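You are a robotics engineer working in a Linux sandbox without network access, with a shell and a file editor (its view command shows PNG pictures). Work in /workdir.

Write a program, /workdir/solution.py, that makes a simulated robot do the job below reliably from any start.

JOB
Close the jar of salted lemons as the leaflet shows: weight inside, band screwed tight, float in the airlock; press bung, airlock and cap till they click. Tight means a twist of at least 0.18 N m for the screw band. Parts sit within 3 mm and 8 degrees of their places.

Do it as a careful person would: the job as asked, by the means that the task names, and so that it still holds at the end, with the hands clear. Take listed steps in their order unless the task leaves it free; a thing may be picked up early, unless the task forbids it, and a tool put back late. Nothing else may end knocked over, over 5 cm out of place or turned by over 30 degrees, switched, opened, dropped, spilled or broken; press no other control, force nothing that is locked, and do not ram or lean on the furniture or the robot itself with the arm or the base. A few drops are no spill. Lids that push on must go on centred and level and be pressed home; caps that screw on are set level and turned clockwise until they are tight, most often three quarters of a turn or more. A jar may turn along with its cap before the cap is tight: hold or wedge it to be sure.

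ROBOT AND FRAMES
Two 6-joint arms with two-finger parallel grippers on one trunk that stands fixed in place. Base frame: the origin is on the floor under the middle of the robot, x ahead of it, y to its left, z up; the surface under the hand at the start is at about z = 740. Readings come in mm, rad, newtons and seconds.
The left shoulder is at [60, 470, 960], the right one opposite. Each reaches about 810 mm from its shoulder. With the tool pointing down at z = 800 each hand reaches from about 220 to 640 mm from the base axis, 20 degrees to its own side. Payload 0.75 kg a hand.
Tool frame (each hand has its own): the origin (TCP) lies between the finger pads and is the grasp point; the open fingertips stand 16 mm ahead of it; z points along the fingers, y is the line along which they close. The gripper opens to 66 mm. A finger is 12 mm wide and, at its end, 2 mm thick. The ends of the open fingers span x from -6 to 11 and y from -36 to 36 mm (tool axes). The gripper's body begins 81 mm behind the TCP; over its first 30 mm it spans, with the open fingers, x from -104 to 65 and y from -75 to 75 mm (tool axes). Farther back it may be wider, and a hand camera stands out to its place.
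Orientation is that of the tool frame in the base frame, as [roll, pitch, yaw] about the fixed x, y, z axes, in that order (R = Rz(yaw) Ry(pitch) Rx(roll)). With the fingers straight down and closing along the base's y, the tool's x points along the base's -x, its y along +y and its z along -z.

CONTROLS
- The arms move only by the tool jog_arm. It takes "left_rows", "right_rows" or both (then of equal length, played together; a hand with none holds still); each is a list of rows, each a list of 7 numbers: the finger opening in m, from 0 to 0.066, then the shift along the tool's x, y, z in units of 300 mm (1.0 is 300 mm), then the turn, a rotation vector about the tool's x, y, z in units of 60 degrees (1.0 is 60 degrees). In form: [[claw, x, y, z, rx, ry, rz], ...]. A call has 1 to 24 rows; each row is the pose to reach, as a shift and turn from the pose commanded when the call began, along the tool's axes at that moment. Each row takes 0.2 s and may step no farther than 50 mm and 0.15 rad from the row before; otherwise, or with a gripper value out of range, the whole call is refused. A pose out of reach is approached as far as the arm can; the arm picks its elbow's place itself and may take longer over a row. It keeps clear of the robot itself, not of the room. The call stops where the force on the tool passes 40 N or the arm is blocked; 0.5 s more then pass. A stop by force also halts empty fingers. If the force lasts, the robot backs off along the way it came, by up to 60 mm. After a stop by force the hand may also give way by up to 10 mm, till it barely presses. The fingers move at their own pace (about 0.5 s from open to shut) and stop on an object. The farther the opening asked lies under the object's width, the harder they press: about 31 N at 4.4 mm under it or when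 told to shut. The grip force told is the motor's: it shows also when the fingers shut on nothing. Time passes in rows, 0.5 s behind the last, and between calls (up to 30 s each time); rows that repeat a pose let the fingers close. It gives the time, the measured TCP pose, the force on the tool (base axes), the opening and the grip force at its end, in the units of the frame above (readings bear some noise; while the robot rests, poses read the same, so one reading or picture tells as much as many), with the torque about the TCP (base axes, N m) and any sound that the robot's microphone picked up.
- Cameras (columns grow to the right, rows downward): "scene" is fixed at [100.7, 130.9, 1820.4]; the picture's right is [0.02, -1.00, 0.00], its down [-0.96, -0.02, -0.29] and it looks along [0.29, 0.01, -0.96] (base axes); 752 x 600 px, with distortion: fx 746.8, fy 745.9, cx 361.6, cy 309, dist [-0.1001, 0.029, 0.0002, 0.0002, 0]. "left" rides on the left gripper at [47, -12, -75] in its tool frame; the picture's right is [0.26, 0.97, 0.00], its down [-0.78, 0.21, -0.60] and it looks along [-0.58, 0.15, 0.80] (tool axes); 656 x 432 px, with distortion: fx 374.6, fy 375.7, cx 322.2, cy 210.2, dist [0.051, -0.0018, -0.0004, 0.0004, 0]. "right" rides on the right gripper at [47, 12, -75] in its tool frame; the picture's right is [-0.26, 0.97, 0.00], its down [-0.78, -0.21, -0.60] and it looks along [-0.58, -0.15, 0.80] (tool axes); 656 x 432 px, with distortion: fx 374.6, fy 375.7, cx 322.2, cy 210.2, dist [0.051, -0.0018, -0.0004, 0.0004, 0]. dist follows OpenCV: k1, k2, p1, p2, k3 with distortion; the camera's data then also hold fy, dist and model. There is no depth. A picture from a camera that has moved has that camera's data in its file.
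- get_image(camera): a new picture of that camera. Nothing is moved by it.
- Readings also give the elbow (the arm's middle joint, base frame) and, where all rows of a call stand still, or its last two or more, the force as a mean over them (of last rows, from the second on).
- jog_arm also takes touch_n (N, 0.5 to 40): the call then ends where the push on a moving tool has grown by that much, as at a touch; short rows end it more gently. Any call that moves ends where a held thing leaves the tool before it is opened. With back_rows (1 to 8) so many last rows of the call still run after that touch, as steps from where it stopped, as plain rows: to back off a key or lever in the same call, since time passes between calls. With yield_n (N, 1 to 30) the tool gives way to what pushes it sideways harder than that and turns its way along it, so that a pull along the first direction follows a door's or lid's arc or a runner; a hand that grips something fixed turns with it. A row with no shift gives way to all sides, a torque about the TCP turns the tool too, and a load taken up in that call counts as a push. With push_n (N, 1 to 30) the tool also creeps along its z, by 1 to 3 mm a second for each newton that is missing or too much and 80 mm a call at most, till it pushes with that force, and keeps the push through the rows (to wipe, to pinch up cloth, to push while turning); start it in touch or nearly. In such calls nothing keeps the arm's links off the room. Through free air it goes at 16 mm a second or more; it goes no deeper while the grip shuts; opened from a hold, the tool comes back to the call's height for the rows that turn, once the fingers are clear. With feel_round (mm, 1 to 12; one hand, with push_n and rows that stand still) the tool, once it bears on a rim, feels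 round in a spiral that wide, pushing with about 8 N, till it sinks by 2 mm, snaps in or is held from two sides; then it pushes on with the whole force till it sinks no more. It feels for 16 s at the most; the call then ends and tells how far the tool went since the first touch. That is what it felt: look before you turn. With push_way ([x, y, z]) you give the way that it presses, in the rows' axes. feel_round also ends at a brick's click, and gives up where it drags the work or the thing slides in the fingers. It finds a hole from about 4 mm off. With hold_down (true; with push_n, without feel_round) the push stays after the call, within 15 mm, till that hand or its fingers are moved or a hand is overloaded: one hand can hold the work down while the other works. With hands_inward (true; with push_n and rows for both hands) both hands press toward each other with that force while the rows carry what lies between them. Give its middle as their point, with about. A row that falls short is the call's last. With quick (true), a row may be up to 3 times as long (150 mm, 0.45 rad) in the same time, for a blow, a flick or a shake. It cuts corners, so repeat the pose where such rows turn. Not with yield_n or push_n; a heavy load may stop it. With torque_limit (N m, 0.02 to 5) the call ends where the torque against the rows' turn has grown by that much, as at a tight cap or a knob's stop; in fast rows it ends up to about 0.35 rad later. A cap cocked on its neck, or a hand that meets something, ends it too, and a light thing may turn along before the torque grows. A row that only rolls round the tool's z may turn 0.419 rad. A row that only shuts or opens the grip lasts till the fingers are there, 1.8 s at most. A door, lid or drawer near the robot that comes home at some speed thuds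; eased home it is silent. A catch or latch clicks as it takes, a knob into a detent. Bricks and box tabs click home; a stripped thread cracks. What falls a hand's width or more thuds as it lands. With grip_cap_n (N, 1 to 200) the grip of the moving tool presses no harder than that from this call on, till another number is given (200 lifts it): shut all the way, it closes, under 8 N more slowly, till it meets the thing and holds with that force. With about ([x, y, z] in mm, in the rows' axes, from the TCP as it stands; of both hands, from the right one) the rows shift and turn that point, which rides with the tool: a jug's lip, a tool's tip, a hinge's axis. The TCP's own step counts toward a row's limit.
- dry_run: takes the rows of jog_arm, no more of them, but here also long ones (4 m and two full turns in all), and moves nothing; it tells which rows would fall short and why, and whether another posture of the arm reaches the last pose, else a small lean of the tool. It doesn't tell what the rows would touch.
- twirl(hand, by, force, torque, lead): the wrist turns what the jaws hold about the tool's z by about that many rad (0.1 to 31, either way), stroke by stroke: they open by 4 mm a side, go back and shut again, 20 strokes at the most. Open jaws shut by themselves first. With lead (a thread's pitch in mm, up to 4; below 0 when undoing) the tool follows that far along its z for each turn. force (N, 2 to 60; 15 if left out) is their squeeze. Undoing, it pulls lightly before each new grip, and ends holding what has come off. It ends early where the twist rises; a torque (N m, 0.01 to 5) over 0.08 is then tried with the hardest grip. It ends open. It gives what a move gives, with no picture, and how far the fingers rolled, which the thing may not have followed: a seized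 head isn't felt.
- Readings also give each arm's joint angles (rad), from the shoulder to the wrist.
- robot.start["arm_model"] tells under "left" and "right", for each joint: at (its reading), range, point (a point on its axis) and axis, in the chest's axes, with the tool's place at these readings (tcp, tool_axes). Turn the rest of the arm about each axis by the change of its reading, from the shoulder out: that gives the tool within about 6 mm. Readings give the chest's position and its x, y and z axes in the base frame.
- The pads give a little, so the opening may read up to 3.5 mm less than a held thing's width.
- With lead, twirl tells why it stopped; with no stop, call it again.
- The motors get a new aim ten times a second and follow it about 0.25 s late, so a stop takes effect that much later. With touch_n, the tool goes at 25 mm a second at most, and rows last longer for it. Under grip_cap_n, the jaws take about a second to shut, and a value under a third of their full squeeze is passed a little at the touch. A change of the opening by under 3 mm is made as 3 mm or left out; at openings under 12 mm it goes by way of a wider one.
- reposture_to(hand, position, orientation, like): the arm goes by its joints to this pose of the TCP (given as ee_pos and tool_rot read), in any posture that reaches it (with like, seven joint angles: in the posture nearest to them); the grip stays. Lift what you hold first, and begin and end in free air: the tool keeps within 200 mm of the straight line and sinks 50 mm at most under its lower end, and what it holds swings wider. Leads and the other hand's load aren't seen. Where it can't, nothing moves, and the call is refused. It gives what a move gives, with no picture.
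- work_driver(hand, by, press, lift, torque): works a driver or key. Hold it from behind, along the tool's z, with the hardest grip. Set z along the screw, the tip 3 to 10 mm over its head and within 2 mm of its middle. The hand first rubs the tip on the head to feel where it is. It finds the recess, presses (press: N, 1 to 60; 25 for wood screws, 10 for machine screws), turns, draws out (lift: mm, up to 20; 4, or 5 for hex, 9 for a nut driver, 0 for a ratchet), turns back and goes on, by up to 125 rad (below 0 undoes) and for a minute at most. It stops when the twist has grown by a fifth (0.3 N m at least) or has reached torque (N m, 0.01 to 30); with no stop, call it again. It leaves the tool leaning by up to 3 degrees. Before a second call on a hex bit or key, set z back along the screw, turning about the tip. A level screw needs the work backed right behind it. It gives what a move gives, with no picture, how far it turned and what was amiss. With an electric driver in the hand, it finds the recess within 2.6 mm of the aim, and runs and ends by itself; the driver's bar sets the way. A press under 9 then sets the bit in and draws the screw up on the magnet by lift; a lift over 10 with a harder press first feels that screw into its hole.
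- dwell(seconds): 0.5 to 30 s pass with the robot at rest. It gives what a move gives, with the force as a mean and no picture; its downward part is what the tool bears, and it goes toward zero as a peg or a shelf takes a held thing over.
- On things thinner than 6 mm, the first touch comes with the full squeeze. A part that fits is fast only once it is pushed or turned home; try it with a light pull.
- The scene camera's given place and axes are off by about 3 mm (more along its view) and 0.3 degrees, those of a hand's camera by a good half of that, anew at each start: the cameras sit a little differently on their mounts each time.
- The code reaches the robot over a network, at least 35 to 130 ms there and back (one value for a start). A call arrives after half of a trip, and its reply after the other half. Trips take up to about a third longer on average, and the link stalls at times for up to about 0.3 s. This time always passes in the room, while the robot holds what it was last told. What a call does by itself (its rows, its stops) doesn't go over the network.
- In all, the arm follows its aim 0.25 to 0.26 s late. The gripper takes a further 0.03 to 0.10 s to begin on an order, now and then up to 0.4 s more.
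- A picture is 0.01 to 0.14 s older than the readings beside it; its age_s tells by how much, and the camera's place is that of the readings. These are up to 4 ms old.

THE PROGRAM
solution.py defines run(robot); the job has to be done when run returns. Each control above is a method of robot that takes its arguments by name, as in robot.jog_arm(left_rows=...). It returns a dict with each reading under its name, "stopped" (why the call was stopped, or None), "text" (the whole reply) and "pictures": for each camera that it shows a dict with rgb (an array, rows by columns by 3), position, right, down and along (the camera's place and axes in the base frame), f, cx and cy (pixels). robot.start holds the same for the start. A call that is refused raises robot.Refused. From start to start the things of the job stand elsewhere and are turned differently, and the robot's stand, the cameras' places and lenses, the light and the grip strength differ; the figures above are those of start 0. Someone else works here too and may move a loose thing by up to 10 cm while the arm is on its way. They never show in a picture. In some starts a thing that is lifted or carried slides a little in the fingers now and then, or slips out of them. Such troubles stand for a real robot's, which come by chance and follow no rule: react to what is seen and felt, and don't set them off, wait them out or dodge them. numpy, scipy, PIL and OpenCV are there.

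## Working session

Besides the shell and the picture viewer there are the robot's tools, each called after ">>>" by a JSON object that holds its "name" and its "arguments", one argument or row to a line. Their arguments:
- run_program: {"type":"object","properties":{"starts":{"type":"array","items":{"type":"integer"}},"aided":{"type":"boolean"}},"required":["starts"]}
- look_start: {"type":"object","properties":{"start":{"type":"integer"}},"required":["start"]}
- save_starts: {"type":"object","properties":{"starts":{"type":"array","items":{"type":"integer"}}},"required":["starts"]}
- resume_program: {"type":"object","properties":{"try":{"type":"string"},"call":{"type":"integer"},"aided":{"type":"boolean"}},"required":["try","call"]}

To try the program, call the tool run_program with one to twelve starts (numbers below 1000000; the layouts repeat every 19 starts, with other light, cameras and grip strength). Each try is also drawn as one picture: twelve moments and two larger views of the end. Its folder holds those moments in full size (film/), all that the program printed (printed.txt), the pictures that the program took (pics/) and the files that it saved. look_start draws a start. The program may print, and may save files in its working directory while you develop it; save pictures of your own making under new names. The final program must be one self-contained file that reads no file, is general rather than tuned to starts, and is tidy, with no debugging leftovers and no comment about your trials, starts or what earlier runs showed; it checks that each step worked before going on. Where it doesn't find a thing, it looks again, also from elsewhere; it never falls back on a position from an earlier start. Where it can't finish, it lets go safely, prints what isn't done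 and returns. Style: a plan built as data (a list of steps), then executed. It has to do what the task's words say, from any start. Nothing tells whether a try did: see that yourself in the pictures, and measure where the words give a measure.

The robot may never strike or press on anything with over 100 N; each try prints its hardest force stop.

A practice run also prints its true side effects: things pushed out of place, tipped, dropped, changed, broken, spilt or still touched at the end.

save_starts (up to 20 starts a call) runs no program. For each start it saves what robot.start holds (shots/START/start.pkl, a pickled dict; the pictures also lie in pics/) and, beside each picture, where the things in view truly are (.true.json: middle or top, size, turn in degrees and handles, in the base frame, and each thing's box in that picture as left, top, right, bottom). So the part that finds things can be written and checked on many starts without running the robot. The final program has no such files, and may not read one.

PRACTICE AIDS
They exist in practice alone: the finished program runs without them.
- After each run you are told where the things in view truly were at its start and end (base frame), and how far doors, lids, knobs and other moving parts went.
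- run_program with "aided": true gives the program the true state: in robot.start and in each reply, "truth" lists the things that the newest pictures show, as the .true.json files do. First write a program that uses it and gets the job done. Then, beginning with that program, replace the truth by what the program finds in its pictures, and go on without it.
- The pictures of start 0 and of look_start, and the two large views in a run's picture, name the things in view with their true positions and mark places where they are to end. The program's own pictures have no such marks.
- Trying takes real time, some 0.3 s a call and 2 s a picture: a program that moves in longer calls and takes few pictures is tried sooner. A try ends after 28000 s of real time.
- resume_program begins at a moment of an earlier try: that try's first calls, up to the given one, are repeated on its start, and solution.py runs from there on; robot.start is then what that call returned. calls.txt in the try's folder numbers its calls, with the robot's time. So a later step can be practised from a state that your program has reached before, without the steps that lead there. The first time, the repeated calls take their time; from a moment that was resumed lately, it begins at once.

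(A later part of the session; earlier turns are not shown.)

View /workdir/tmp/m0.png

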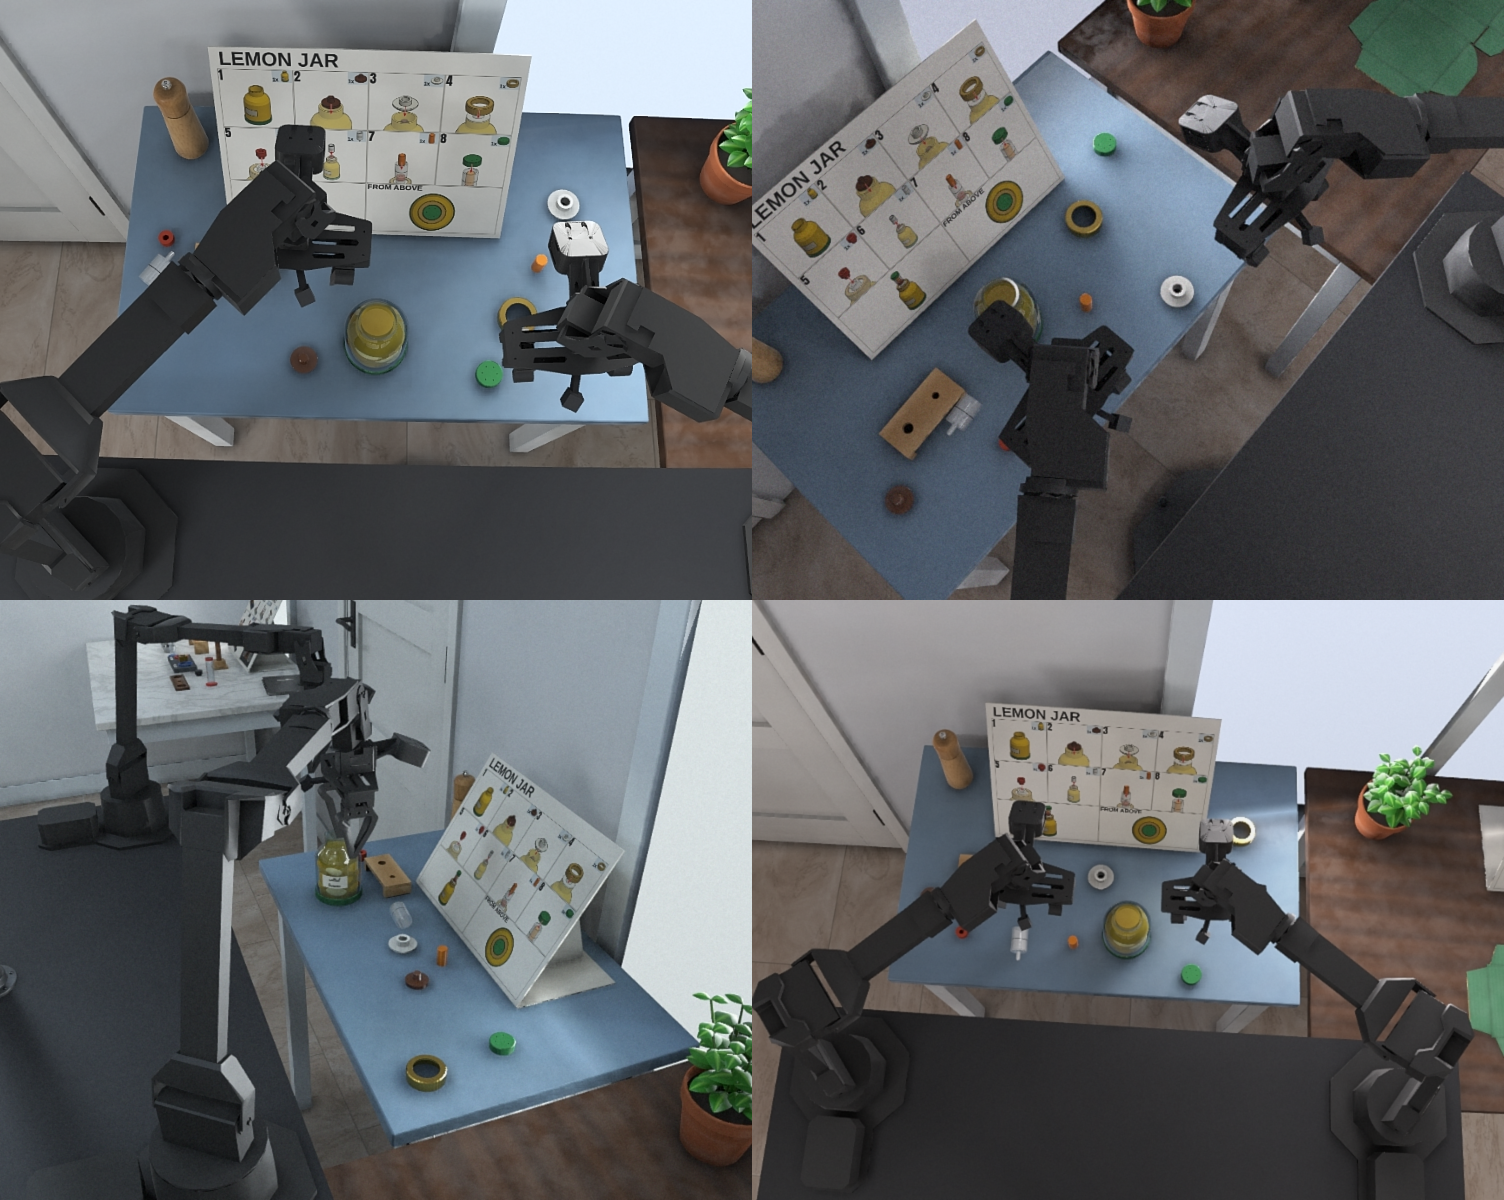

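View /workdir/tmp/m1.png

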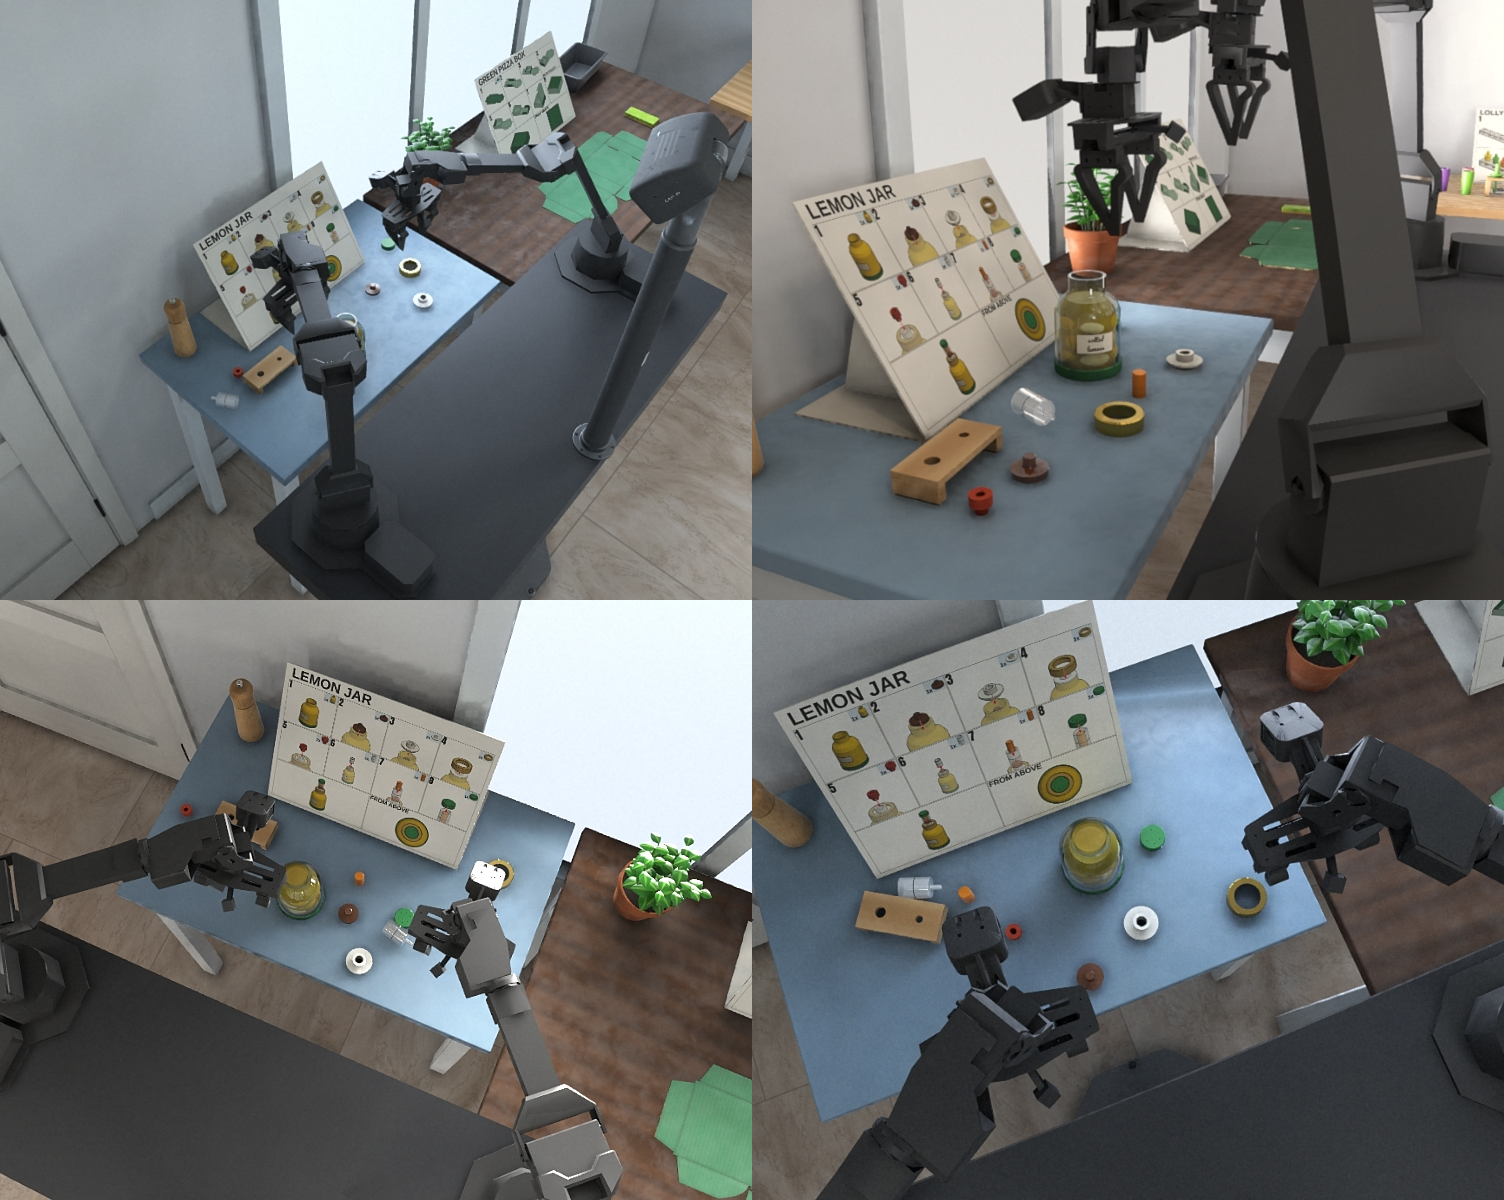

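View /workdir/tmp/m2.png

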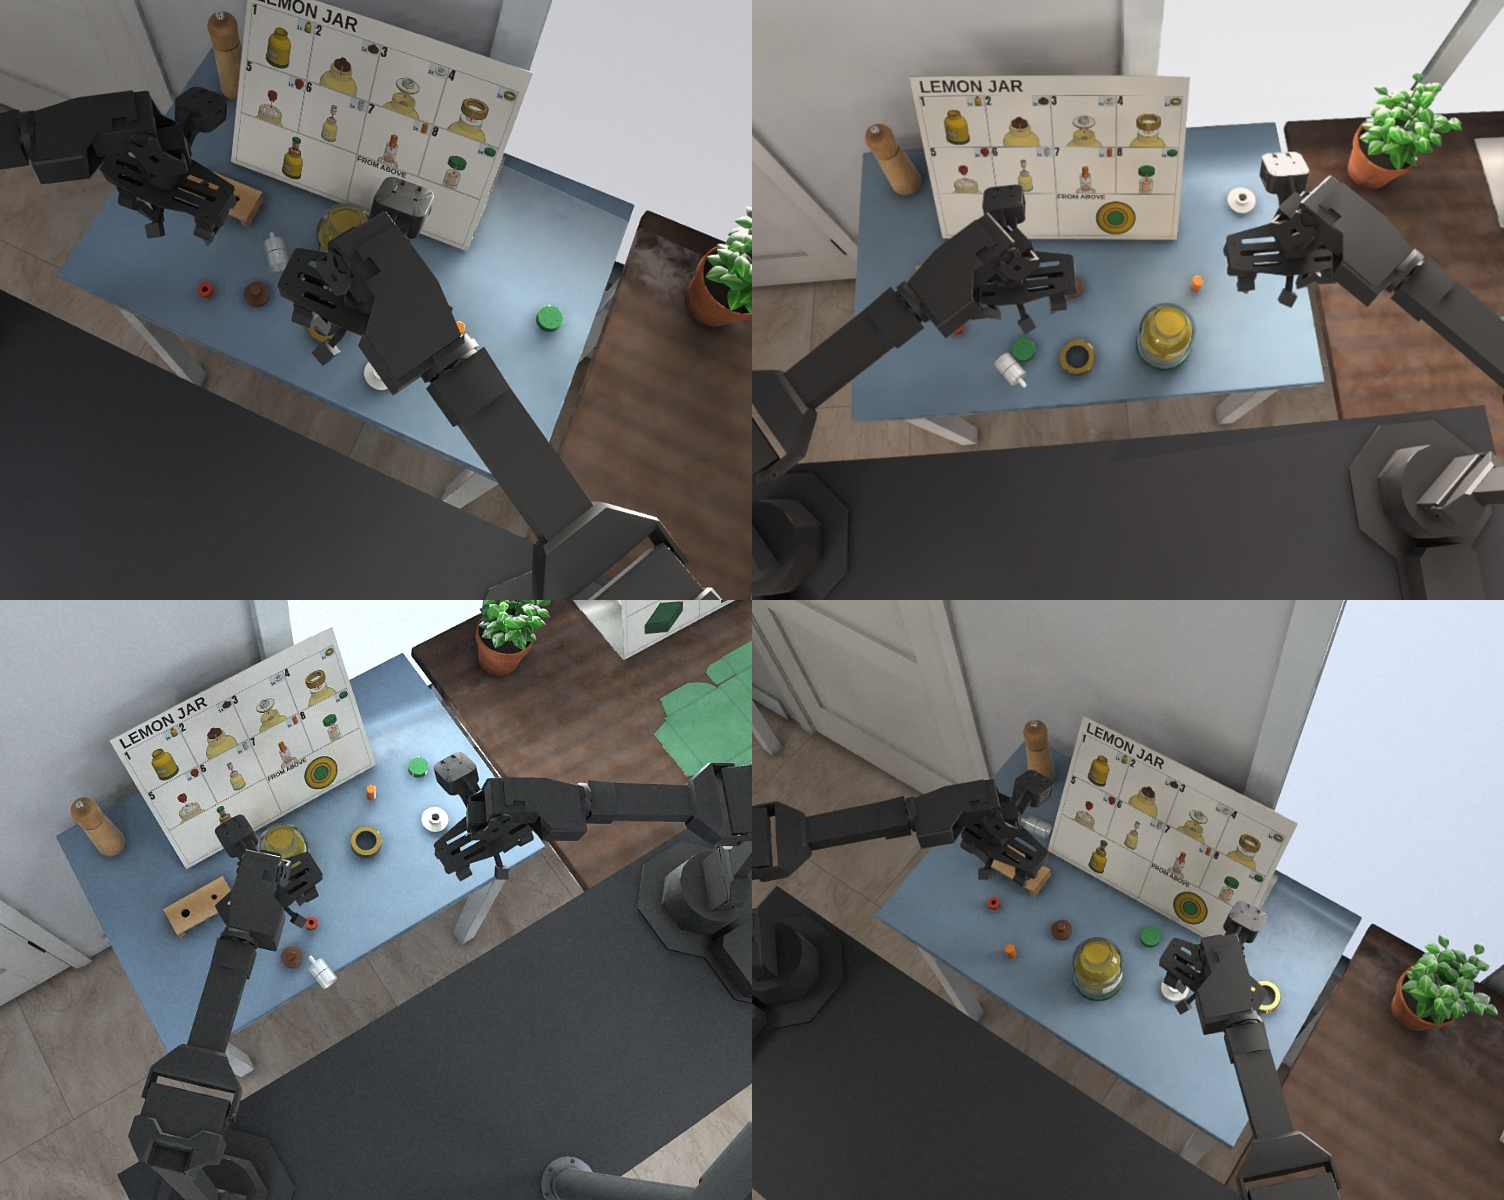

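View /workdir/tmp/m3.png

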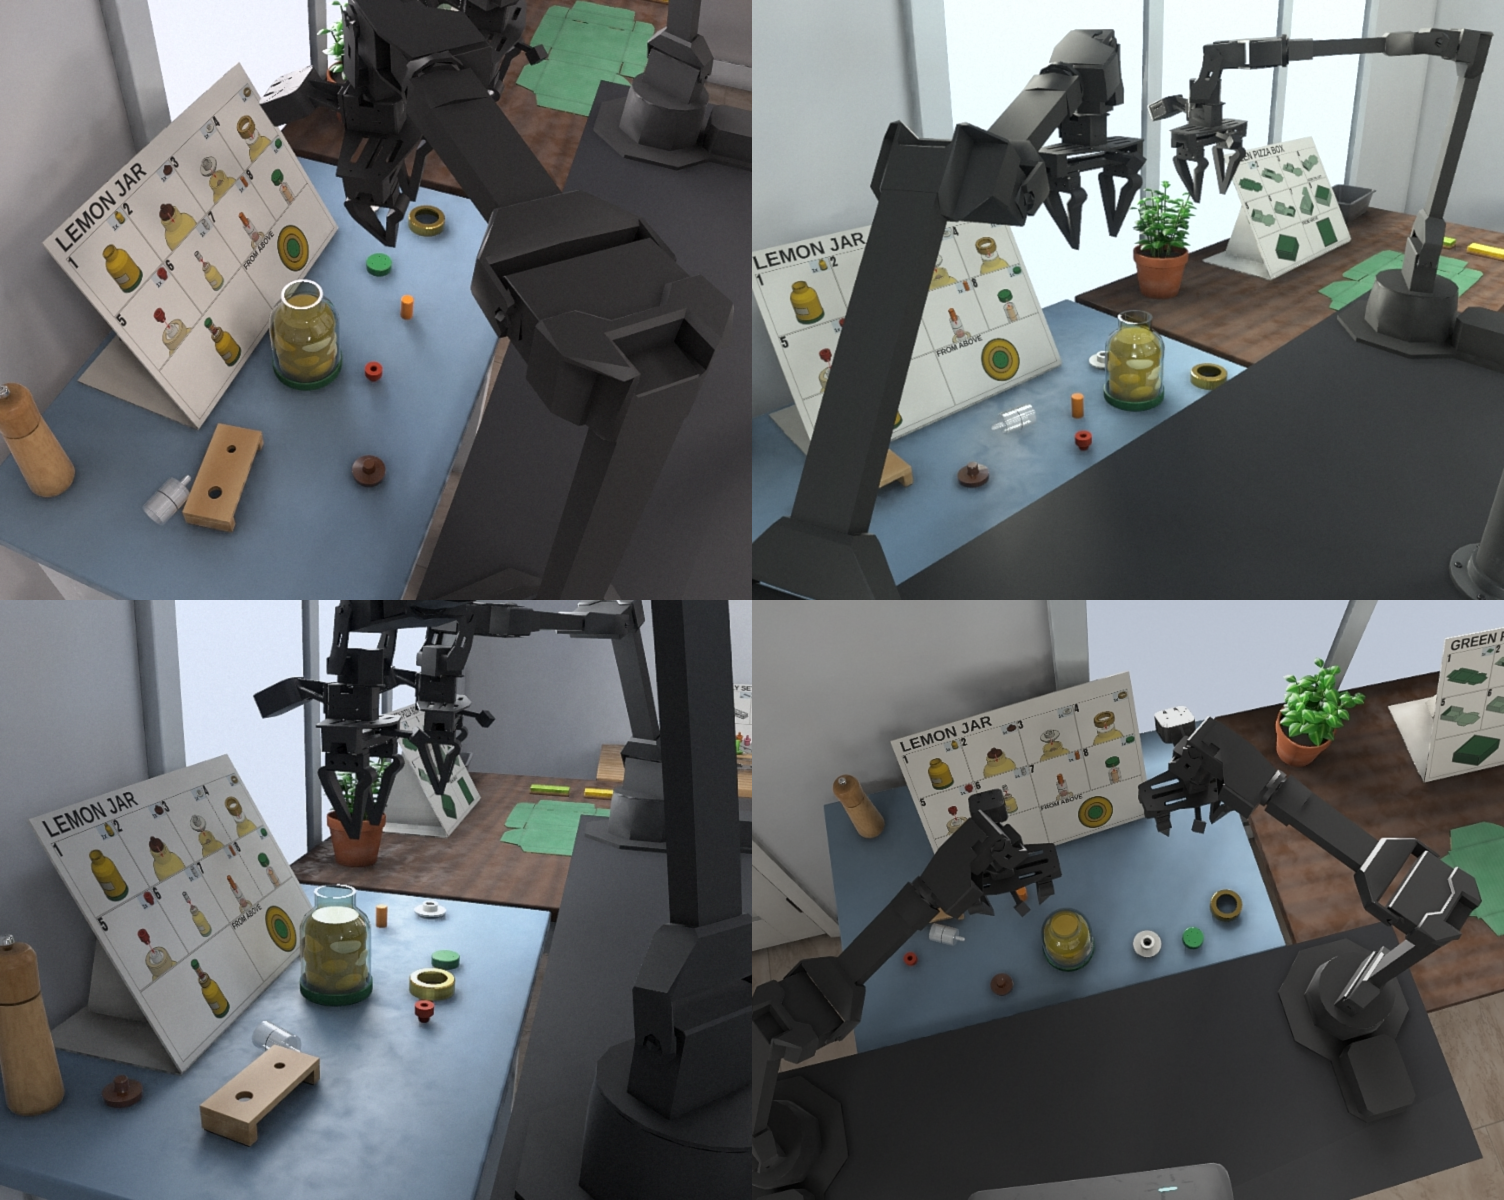

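View /workdir/tmp/m4.png

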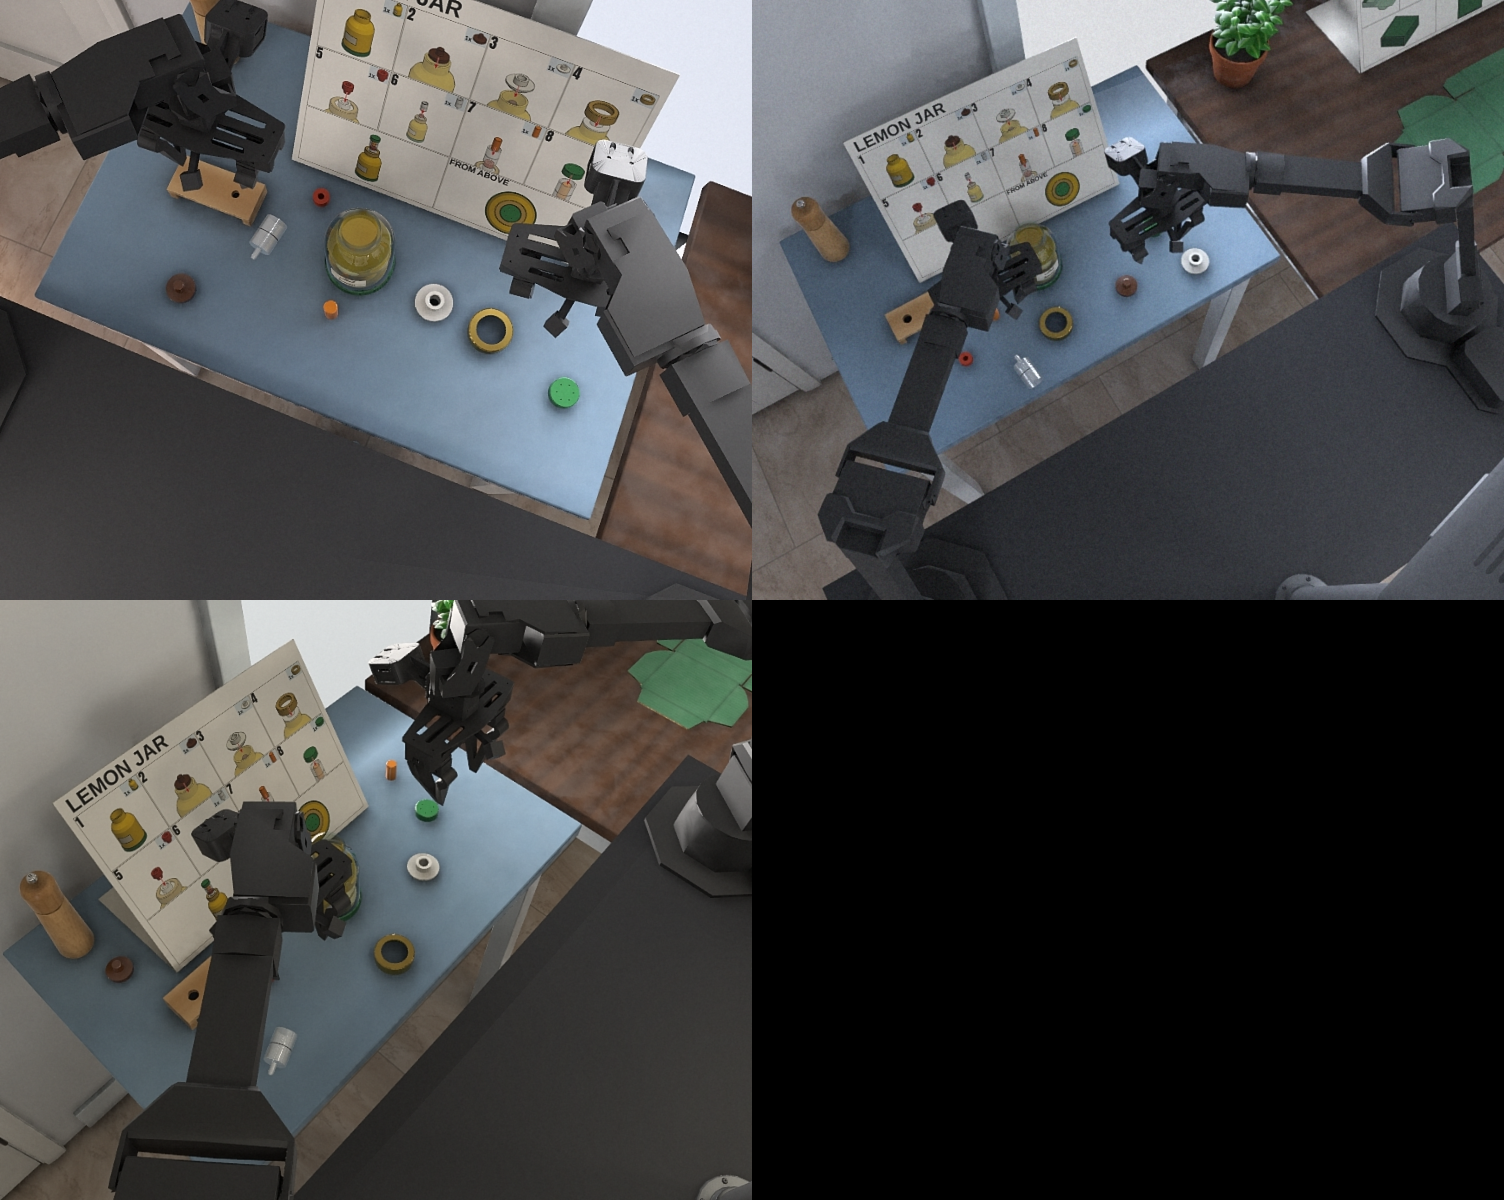

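```bash
cd /workdir; python3 -c "
import cv2,numpy as np
a=cv2.imread('shots/16/pics/000_scene.png')[0:260,280:700]
b=cv2.imread('shots/5/pics/000_scene.png')[250:530,120:480]
a=cv2.resize(a,None,fx=3,fy=3,interpolation=cv2.INTER_CUBIC)
b=cv2.resize(b,None,fx=3.5,fy=3.5,interpolation=cv2.INTER_CUBIC)
cv2.imwrite('tmp/a.png',a);cv2.imwrite('tmp/b.png',b)
"
```

```text
(no output)
```

View /workdir/tmp/a.png

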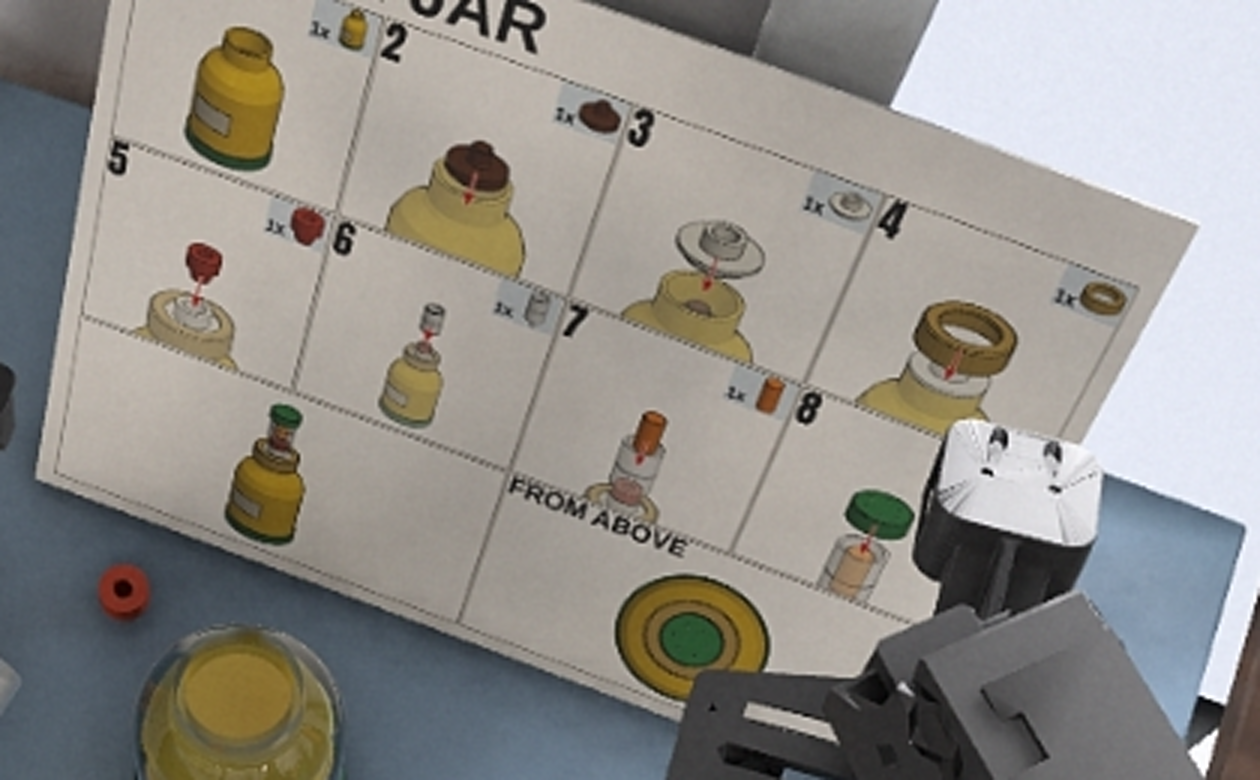

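View /workdir/tmp/b.png

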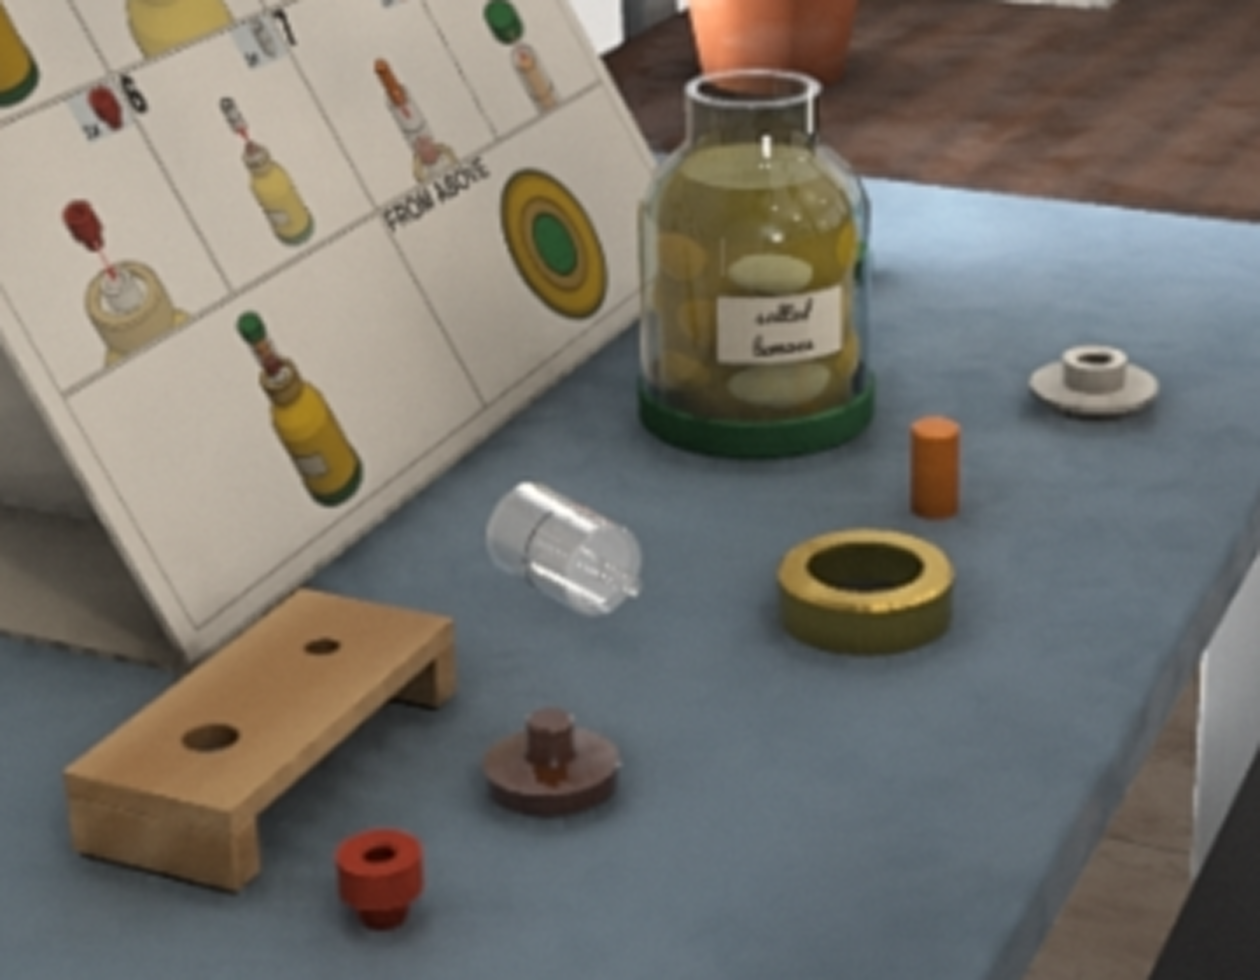

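```bash
cd /workdir; cat > solution.py <<'EOF'
import numpy as np, pickle, os, time, sys
from scipy.spatial.transform import Rotation as Ro

def pose(r, h):
    return np.array(r[h+'_ee_pos']), Ro.from_euler('xyz', r[h+'_tool_rot']).as_matrix()

def run(robot):
    print(os.getcwd(), sys.argv, [a for a in dir(robot) if not a.startswith('_')])
    r = robot.start
    print(r.keys())
    print(r.get('truth'))
    r = robot.jog_arm(right_rows=[[0.066, 0, 0, 0, 0, 0, 0]]*2)
    print(r.keys(), r['pictures'].keys()); print(r['text'])
    for d in ([0,0,0.05],[0,0,-0.05],[0.05,0,0],[-0.05,0,0],[0,0.05,0],[0,-0.05,0]):
        r = robot.jog_arm(right_rows=[[0.066, *d, 0, 0, 0]])
        print(d, r['time_s'], r['right_ee_pos'], r['right_tool_rot'], r['right_ft_force'], r['right_joint angles'], list(r['pictures']))
        r = robot.dwell(seconds=1)
        print('   ', r['time_s'], r['right_ee_pos'], r['right_tool_rot'], r['right_ft_force'], r['right_joint angles'], list(r['pictures']))
    r = robot.get_image(camera='right')
    print(r.keys()); print(r['text']); print(r.get('truth'))
    r = robot.dry_run(right_rows=[[0.066, -2, 0, 0.5, 0, 0, 0]])
    print(r.keys()); print(r['text'])
    r = robot.dry_run(right_rows=[[0.066, 0, 0, 0.5, 0, 1.5, 0]])
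    print(r['text'])
    r = robot.reposture_to(hand='right', position=[400,-100,900], orientation=[3.1416,0,3.1416])
    print(r['text'])
    r = robot.get_image(camera='right')
    r = robot.get_image(camera='scene')
EOF
```

```text
(no output)
```

>>> {"name": "run_program", "arguments": {
  "starts": [0],
  "aided": true
}}

```text
start 0: the program ran to its end; ended at 18 s after 19 calls; force stops 0; side effects: none; picture: runs/002_start0/film.png
truly, at the start (base frame, mm): lemon jar middle [362.0, 116.0, 807.0], turned 114.0 degrees; brown weight middle [334.0, 221.0, 751.0], turned -61.0 degrees; white jar lid middle [593.0, -178.0, 750.0], turned -172.0 degrees; orange float middle [489.0, -132.0, 756.0], turned -92.0 degrees; screw band middle [405.0, -97.0, 749.0], turned -28.0 degrees; red bung middle [519.0, 441.0, 750.0], turned -35.0 degrees; airlock cup middle [471.0, 447.0, 756.0], turned 145.0 degrees; green airlock cap middle [318.0, -52.0, 746.0], turned -94.0 degrees; airlock drainer middle [480.0, 330.0, 754.0], turned -90.0 degrees; leaflet middle [632.0, 134.0, 873.0], turned -91.0 degrees
truly, at the end (base frame, mm): lemon jar middle [362.0, 116.0, 807.0], turned 114.0 degrees; brown weight middle [334.0, 221.0, 751.0], turned -61.0 degrees; white jar lid middle [593.0, -178.0, 750.0], turned -172.0 degrees; orange float middle [489.0, -132.0, 756.0], turned -92.0 degrees; screw band middle [405.0, -97.0, 749.0], turned -28.0 degrees; red bung middle [519.0, 441.0, 750.0], turned -35.0 degrees; airlock cup middle [471.0, 447.0, 756.0], turned 145.0 degrees; green airlock cap middle [318.0, -52.0, 746.0], turned -94.0 degrees; leaflet middle [632.0, 134.0, 873.0], turned -91.0 degrees; airlock drainer middle [480.0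, 330.0, 754.0], turned -90.0 degrees; pot of basil middle [645.0, -450.0, 865.0], turned -70.0 degrees
lt': 0, 'foot_top_z': [740.0, 875.0]}, {'name': 'brown weight', 'centre': [334.0, 221.0, 751.0], 'size': [40.0, 40.0, 23.0], 'yaw': -61.0, 'tilt': 0, 'foot_top_z': [740.0, 763.0]}, {'name': 'white jar lid', 'centre': [593.0, -178.0, 750.0], 'size': [51.0, 51.0, 20.0], 'yaw': -172.0, 'tilt': 0, 'foot_top_z': [740.0, 760.0]}, {'name': 'orange float', 'centre': [489.0, -132.0, 756.0], 'size': [18.0, 18.0, 33.0], 'yaw': -92.0, 'tilt': 0, 'foot_top_z': [740.0, 773.0]}, {'name': 'screw band', 'centre': [405.0, -97.0, 749.0], 'size': [59.0, 59.0, 18.0], 'yaw': -28.0, 'tilt': 0, 'foot_top_z': [740.0, 758.0]}, {'name': 'red bung', 'centre': [519.0, 441.0, 750.0], 'size': [23.0, 22.0, 21.0], 'yaw': -35.0, 'tilt': 0, 'foot_top_z': [740.0, 761.0]}, {'name': 'airlock cup', 'centre': [471.0, 447.0, 756.0], 'size': [32.0, 32.0, 62.0], 'yaw': 145.0, 'tilt': 90, 'foot_top_z': [740.0, 772.0]}, {'name': 'green airlock cap', 'centre': [318.0, -52.0, 746.0], 'size': [39.0, 39.0, 13.0], 'yaw': -94.0, 'tilt': 0, 'foot_top_z': [740.0, 753.0]}, {'name': 'airlock drainer', 'centre': [480.0, 330.0, 754.0], 'size': [124.0, 56.0, 28.0], 'yaw': -90.0, 'tilt': 0, 'foot_top_z': [740.0, 768.0]}, {'name': 'leaflet', 'centre': [632.0, 134.0, 873.0], 'size': [420.0, 193.0, 265.0], 'yaw': -91.0, 'tilt': 0, 'foot_top_z': [740.0, 1005.0]}]
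dict_keys(['stopped', 'text', 'right hand would fall short', 'truth', 'pictures'])
right hand would fall short: row 1 (row 1: the arm is stretched; short by 439.0 mm and 0.0 rad; no clear posture reaches the last pose from here)
right hand would fall short: row 1 (row 1: joint 5 at its end (1 is at the shoulder); short by 22.0 mm and 0.227 rad; no clear posture reaches the last pose from here; it does with the tool turned by [0.0, 0.0, -0.262] rad about the base axes)
time_s: 17.3
left_ee_pos: [364.7, 204.8, 1051.8]
left_tool_rot: [3.127, -0.007, 3.138]
left_ft_force: [0.0, 0.5, -0.7]
left_torque: [-0.08, 0.07, -0.02]
left_gripper_width: 66.0
left_gripper_force: 0.0
left_joint angles: [0.719, 0.161, 0.0, 1.393, -0.005, 1.602, 0.716]
left_elbow: [140.9, 400.1, 1247.1]
right_ee_pos: [400.4, -102.1, 897.4]
right_tool_rot: [-3.136, -0.007, 3.138]
right_ft_force: [2.3, 2.4, 5.2]
right_torque: [-0.14, 0.15, 0.01]
right_gripper_width: 66.0
right_gripper_force: 0.0
right_joint angles: [0.824, 0.581, 0.0, 1.264, 0.002, 1.307, 0.826]
right_elbow: [206.0, -313.1, 1178.1]
chest position: [-0.1, -0.2, 960.1]
chest axes: [[1.0, 0.0, 0.0], [0.0, 1.0, 0.0], [0.0, 0.0, 1.0]]
```

```bash
cd /workdir; ls -R runs/002_start0 | head -60; cut -c1-260 runs/002_start0/printed.txt | head -60; cat runs/002_start0/calls.txt | cut -c1-200
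```

```text
runs/002_start0:
calls.txt
film
film.png
pics
printed.txt
solution.py

runs/002_start0/film:
00_0s.png
01_0s.png
02_6s.png
03_6s.png
04_12s.png
05_12s.png
06_17s.png
07_17s.png
08_18s.png
09_18s.png
10_18s.png
11_18s.png

runs/002_start0/pics:
000_left.json
000_left.png
000_right.json
000_right.png
000_scene.json
000_scene.png
016_right.json
016_right.png
021_right.json
021_right.png
022_scene.json
022_scene.png
dict_keys(['stopped', 'text', 'time_s', 'left_ee_pos', 'left_tool_rot', 'left_ft_force', 'left_torque', 'left_gripper_width', 'left_gripper_force', 'left_joint angles', 'left_elbow', 'right_ee_pos', 'right_tool_rot', 'right_ft_force', 'right_torque', 'right_gr
[{'name': 'lemon jar', 'centre': [362.0, 116.0, 807.0], 'size': [94.0, 94.0, 135.0], 'yaw': 114.0, 'tilt': 0, 'foot_top_z': [740.0, 875.0]}, {'name': 'brown weight', 'centre': [334.0, 221.0, 751.0], 'size': [40.0, 40.0, 23.0], 'yaw': -61.0, 'tilt': 0, 'foot_to
dict_keys(['stopped', 'text', 'time_s', 'left_ee_pos', 'left_tool_rot', 'left_ft_force', 'left_mean force', 'left_torque', 'left_gripper_width', 'left_gripper_force', 'left_joint angles', 'left_elbow', 'right_ee_pos', 'right_tool_rot', 'right_ft_force', 'right
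time_s: 1.0
left_ee_pos: [364.7, 205.2, 1051.7]
left_tool_rot: [3.129, -0.009, 3.14]
left_ft_force: [-0.8, 1.6, -0.3]
left_mean force: [0.04, 0.45, -0.04]
left_torque: [-0.14, 0.04, 0.0]
left_gripper_width: 66.0
left_gripper_force: 0.0
left_joint angles: [0.717, 0.161, 0.0, 1.395, -0.003, 1.602, 0.716]
left_elbow: [140.9, 400.1, 1247.1]
right_ee_pos: [276.6, -81.8, 1048.6]
right_tool_rot: [-3.126, -0.009, -3.138]
right_ft_force: [0.4, 1.3, 0.5]
right_mean force: [0.44, 1.0, 0.3]
right_torque: [0.04, -0.12, 0.03]
right_gripper_width: 66.0
right_gripper_force: 0.1
right_joint angles: [1.061, 0.312, 0.0, 1.189, 0.0, 1.66, 1.058]
right_elbow: [131.9, -340.2, 1226.9]
right joints allow a turn about the tool's z of: [1.92, -4.014]
chest position: [-0.1, -0.2, 960.1]
chest axes: [[1.0, 0.0, 0.0], [0.0, 1.0, 0.0], [0.0, 0.0, 1.0]]
[0, 0, 0.05] 1.9 [276.9, -80.9, 1035.7] [-3.127, -0.007, -3.138] [4.7, 7.0, 5.0] [1.061, 0.311, 0.0, 1.232, 0.0, 1.614, 1.058] []
    3.5 [276.9, -81.0, 1035.3] [-3.127, -0.009, -3.138] [3.4, 7.3, 4.4] [1.061, 0.311, 0.0, 1.234, 0.002, 1.613, 1.058] []
[0, 0, -0.05] 4.3 [276.1, -82.4, 1047.2] [-3.124, -0.011, -3.138] [-5.3, -10.0, -8.2] [1.061, 0.312, 0.0, 1.194, 0.002, 1.658, 1.058] []
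    5.9 [276.2, -82.3, 1047.7] [-3.124, -0.011, -3.138] [-4.0, -6.8, -5.1] [1.061, 0.312, 0.0, 1.192, 0.002, 1.66, 1.058] []
[0.05, 0, 0] 6.8 [264.4, -80.3, 1042.2] [-3.113, -0.016, -3.134] [9.2, 17.3, 5.6] [1.087, 0.304, 0.0, 1.222, 0.002, 1.648, 1.079] []
    8.4 [264.2, -80.5, 1042.3] [-3.114, -0.016, -3.136] [7.6, 14.4, 3.9] [1.087, 0.304, 0.0, 1.223, 0.002, 1.648, 1.08] []
[-0.05, 0, 0] 9.2 [276.2, -83.3, 1049.2] [-3.128, -0.009, 3.141] [-7.2, -14.0, -7.0] [1.061, 0.305, 0.0, 1.197, 0.002, 1.656, 1.059] []
    10.8 [276.3, -83.1, 1049.6] [-3.129, -0.009, -3.14] [-8.5, -12.0, -6.1] [1.061, 0.305, 0.0, 1.194, 0.002, 1.658, 1.058] []
[0, 0.05, 0] 11.7 [277.5, -69.7, 1048.8] [-3.128, -0.009, -3.136] [-7.8, -14.3, -7.4] [1.073, 0.356, 0.0, 1.122, 0.002, 1.681, 1.066] []
    13.3 [277.5, -69.2, 1049.0] [-3.128, -0.009, -3.136] [-7.0, -13.0, -6.1] [1.073, 0.356, 0.0, 1.119, 0.002, 1.682, 1.068] []
[0, -0.05, 0] 14.1 [277.5, -78.9, 1041.9] [-3.115, -0.016, -3.14] [8.2, 16.3, 5.0] [1.063, 0.333, 0.0, 1.18, 0.002, 1.662, 1.059] []
    15.7 [277.5, -79.4, 1041.4] [-3.114, -0.016, -3.14] [8.7, 15.8, 5.4] [1.063, 0.332, 0.0, 1.183, 0.002, 1.66, 1.059] []
dict_keys(['stopped', 'text', 'taken', 'truth', 'pictures'])
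taken
[{'name': 'lemon jar', 'centre': [362.0, 116.0, 807.0], 'size': [94.0, 94.0, 135.0], 'yaw': 114.0, 'tilt': 0, 'foot_top_z': [740.0, 875.0]}, {'name': 'brown weight', 'centre': [334.0, 221.0, 751.0], 'size': [40.0, 40.0, 23.0], 'yaw': -61.0, 'tilt': 0, 'foot_to
dict_keys(['stopped', 'text', 'right hand would fall short', 'truth', 'pictures'])
right hand would fall short: row 1 (row 1: the arm is stretched; short by 439.0 mm and 0.0 rad; no clear posture reaches the last pose from here)
right hand would fall short: row 1 (row 1: joint 5 at its end (1 is at the shoulder); short by 22.0 mm and 0.227 rad; no clear posture reaches the last pose from here; it does with the tool turned by [0.0, 0.0, -0.262] rad about the base axes)
time_s: 17.3
left_ee_pos: [364.7, 204.8, 1051.8]
left_tool_rot: [3.127, -0.007, 3.138]
left_ft_force: [0.0, 0.5, -0.7]
left_torque: [-0.08, 0.07, -0.02]
left_gripper_width: 66.0
left_gripper_force: 0.0
left_joint angles: [0.719, 0.161, 0.0, 1.393, -0.005, 1.602, 0.716]
left_elbow: [140.9, 400.1, 1247.1]
right_ee_pos: [400.4, -102.1, 897.4]
right_tool_rot: [-3.136, -0.007, 3.138]
right_ft_force: [2.3, 2.4, 5.2]
right_torque: [-0.14, 0.15, 0.01]
right_gripper_width: 66.0
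right_gripper_force: 0.0
right_joint angles: [0.824, 0.581, 0.0, 1.264, 0.002, 1.307, 0.826]
1 1.0 s jog_arm
2 1.9 s jog_arm
3 3.5 s dwell
4 4.3 s jog_arm
5 5.9 s dwell
6 6.8 s jog_arm
7 8.4 s dwell
8 9.2 s jog_arm
9 10.8 s dwell
10 11.7 s jog_arm
11 13.3 s dwell
12 14.1 s jog_arm
13 15.7 s dwell
14 15.9 s get_image
15 16.0 s dry_run
16 16.1 s dry_run
17 17.3 s reposture_to
18 17.5 s get_image
19 17.6 s get_image
```

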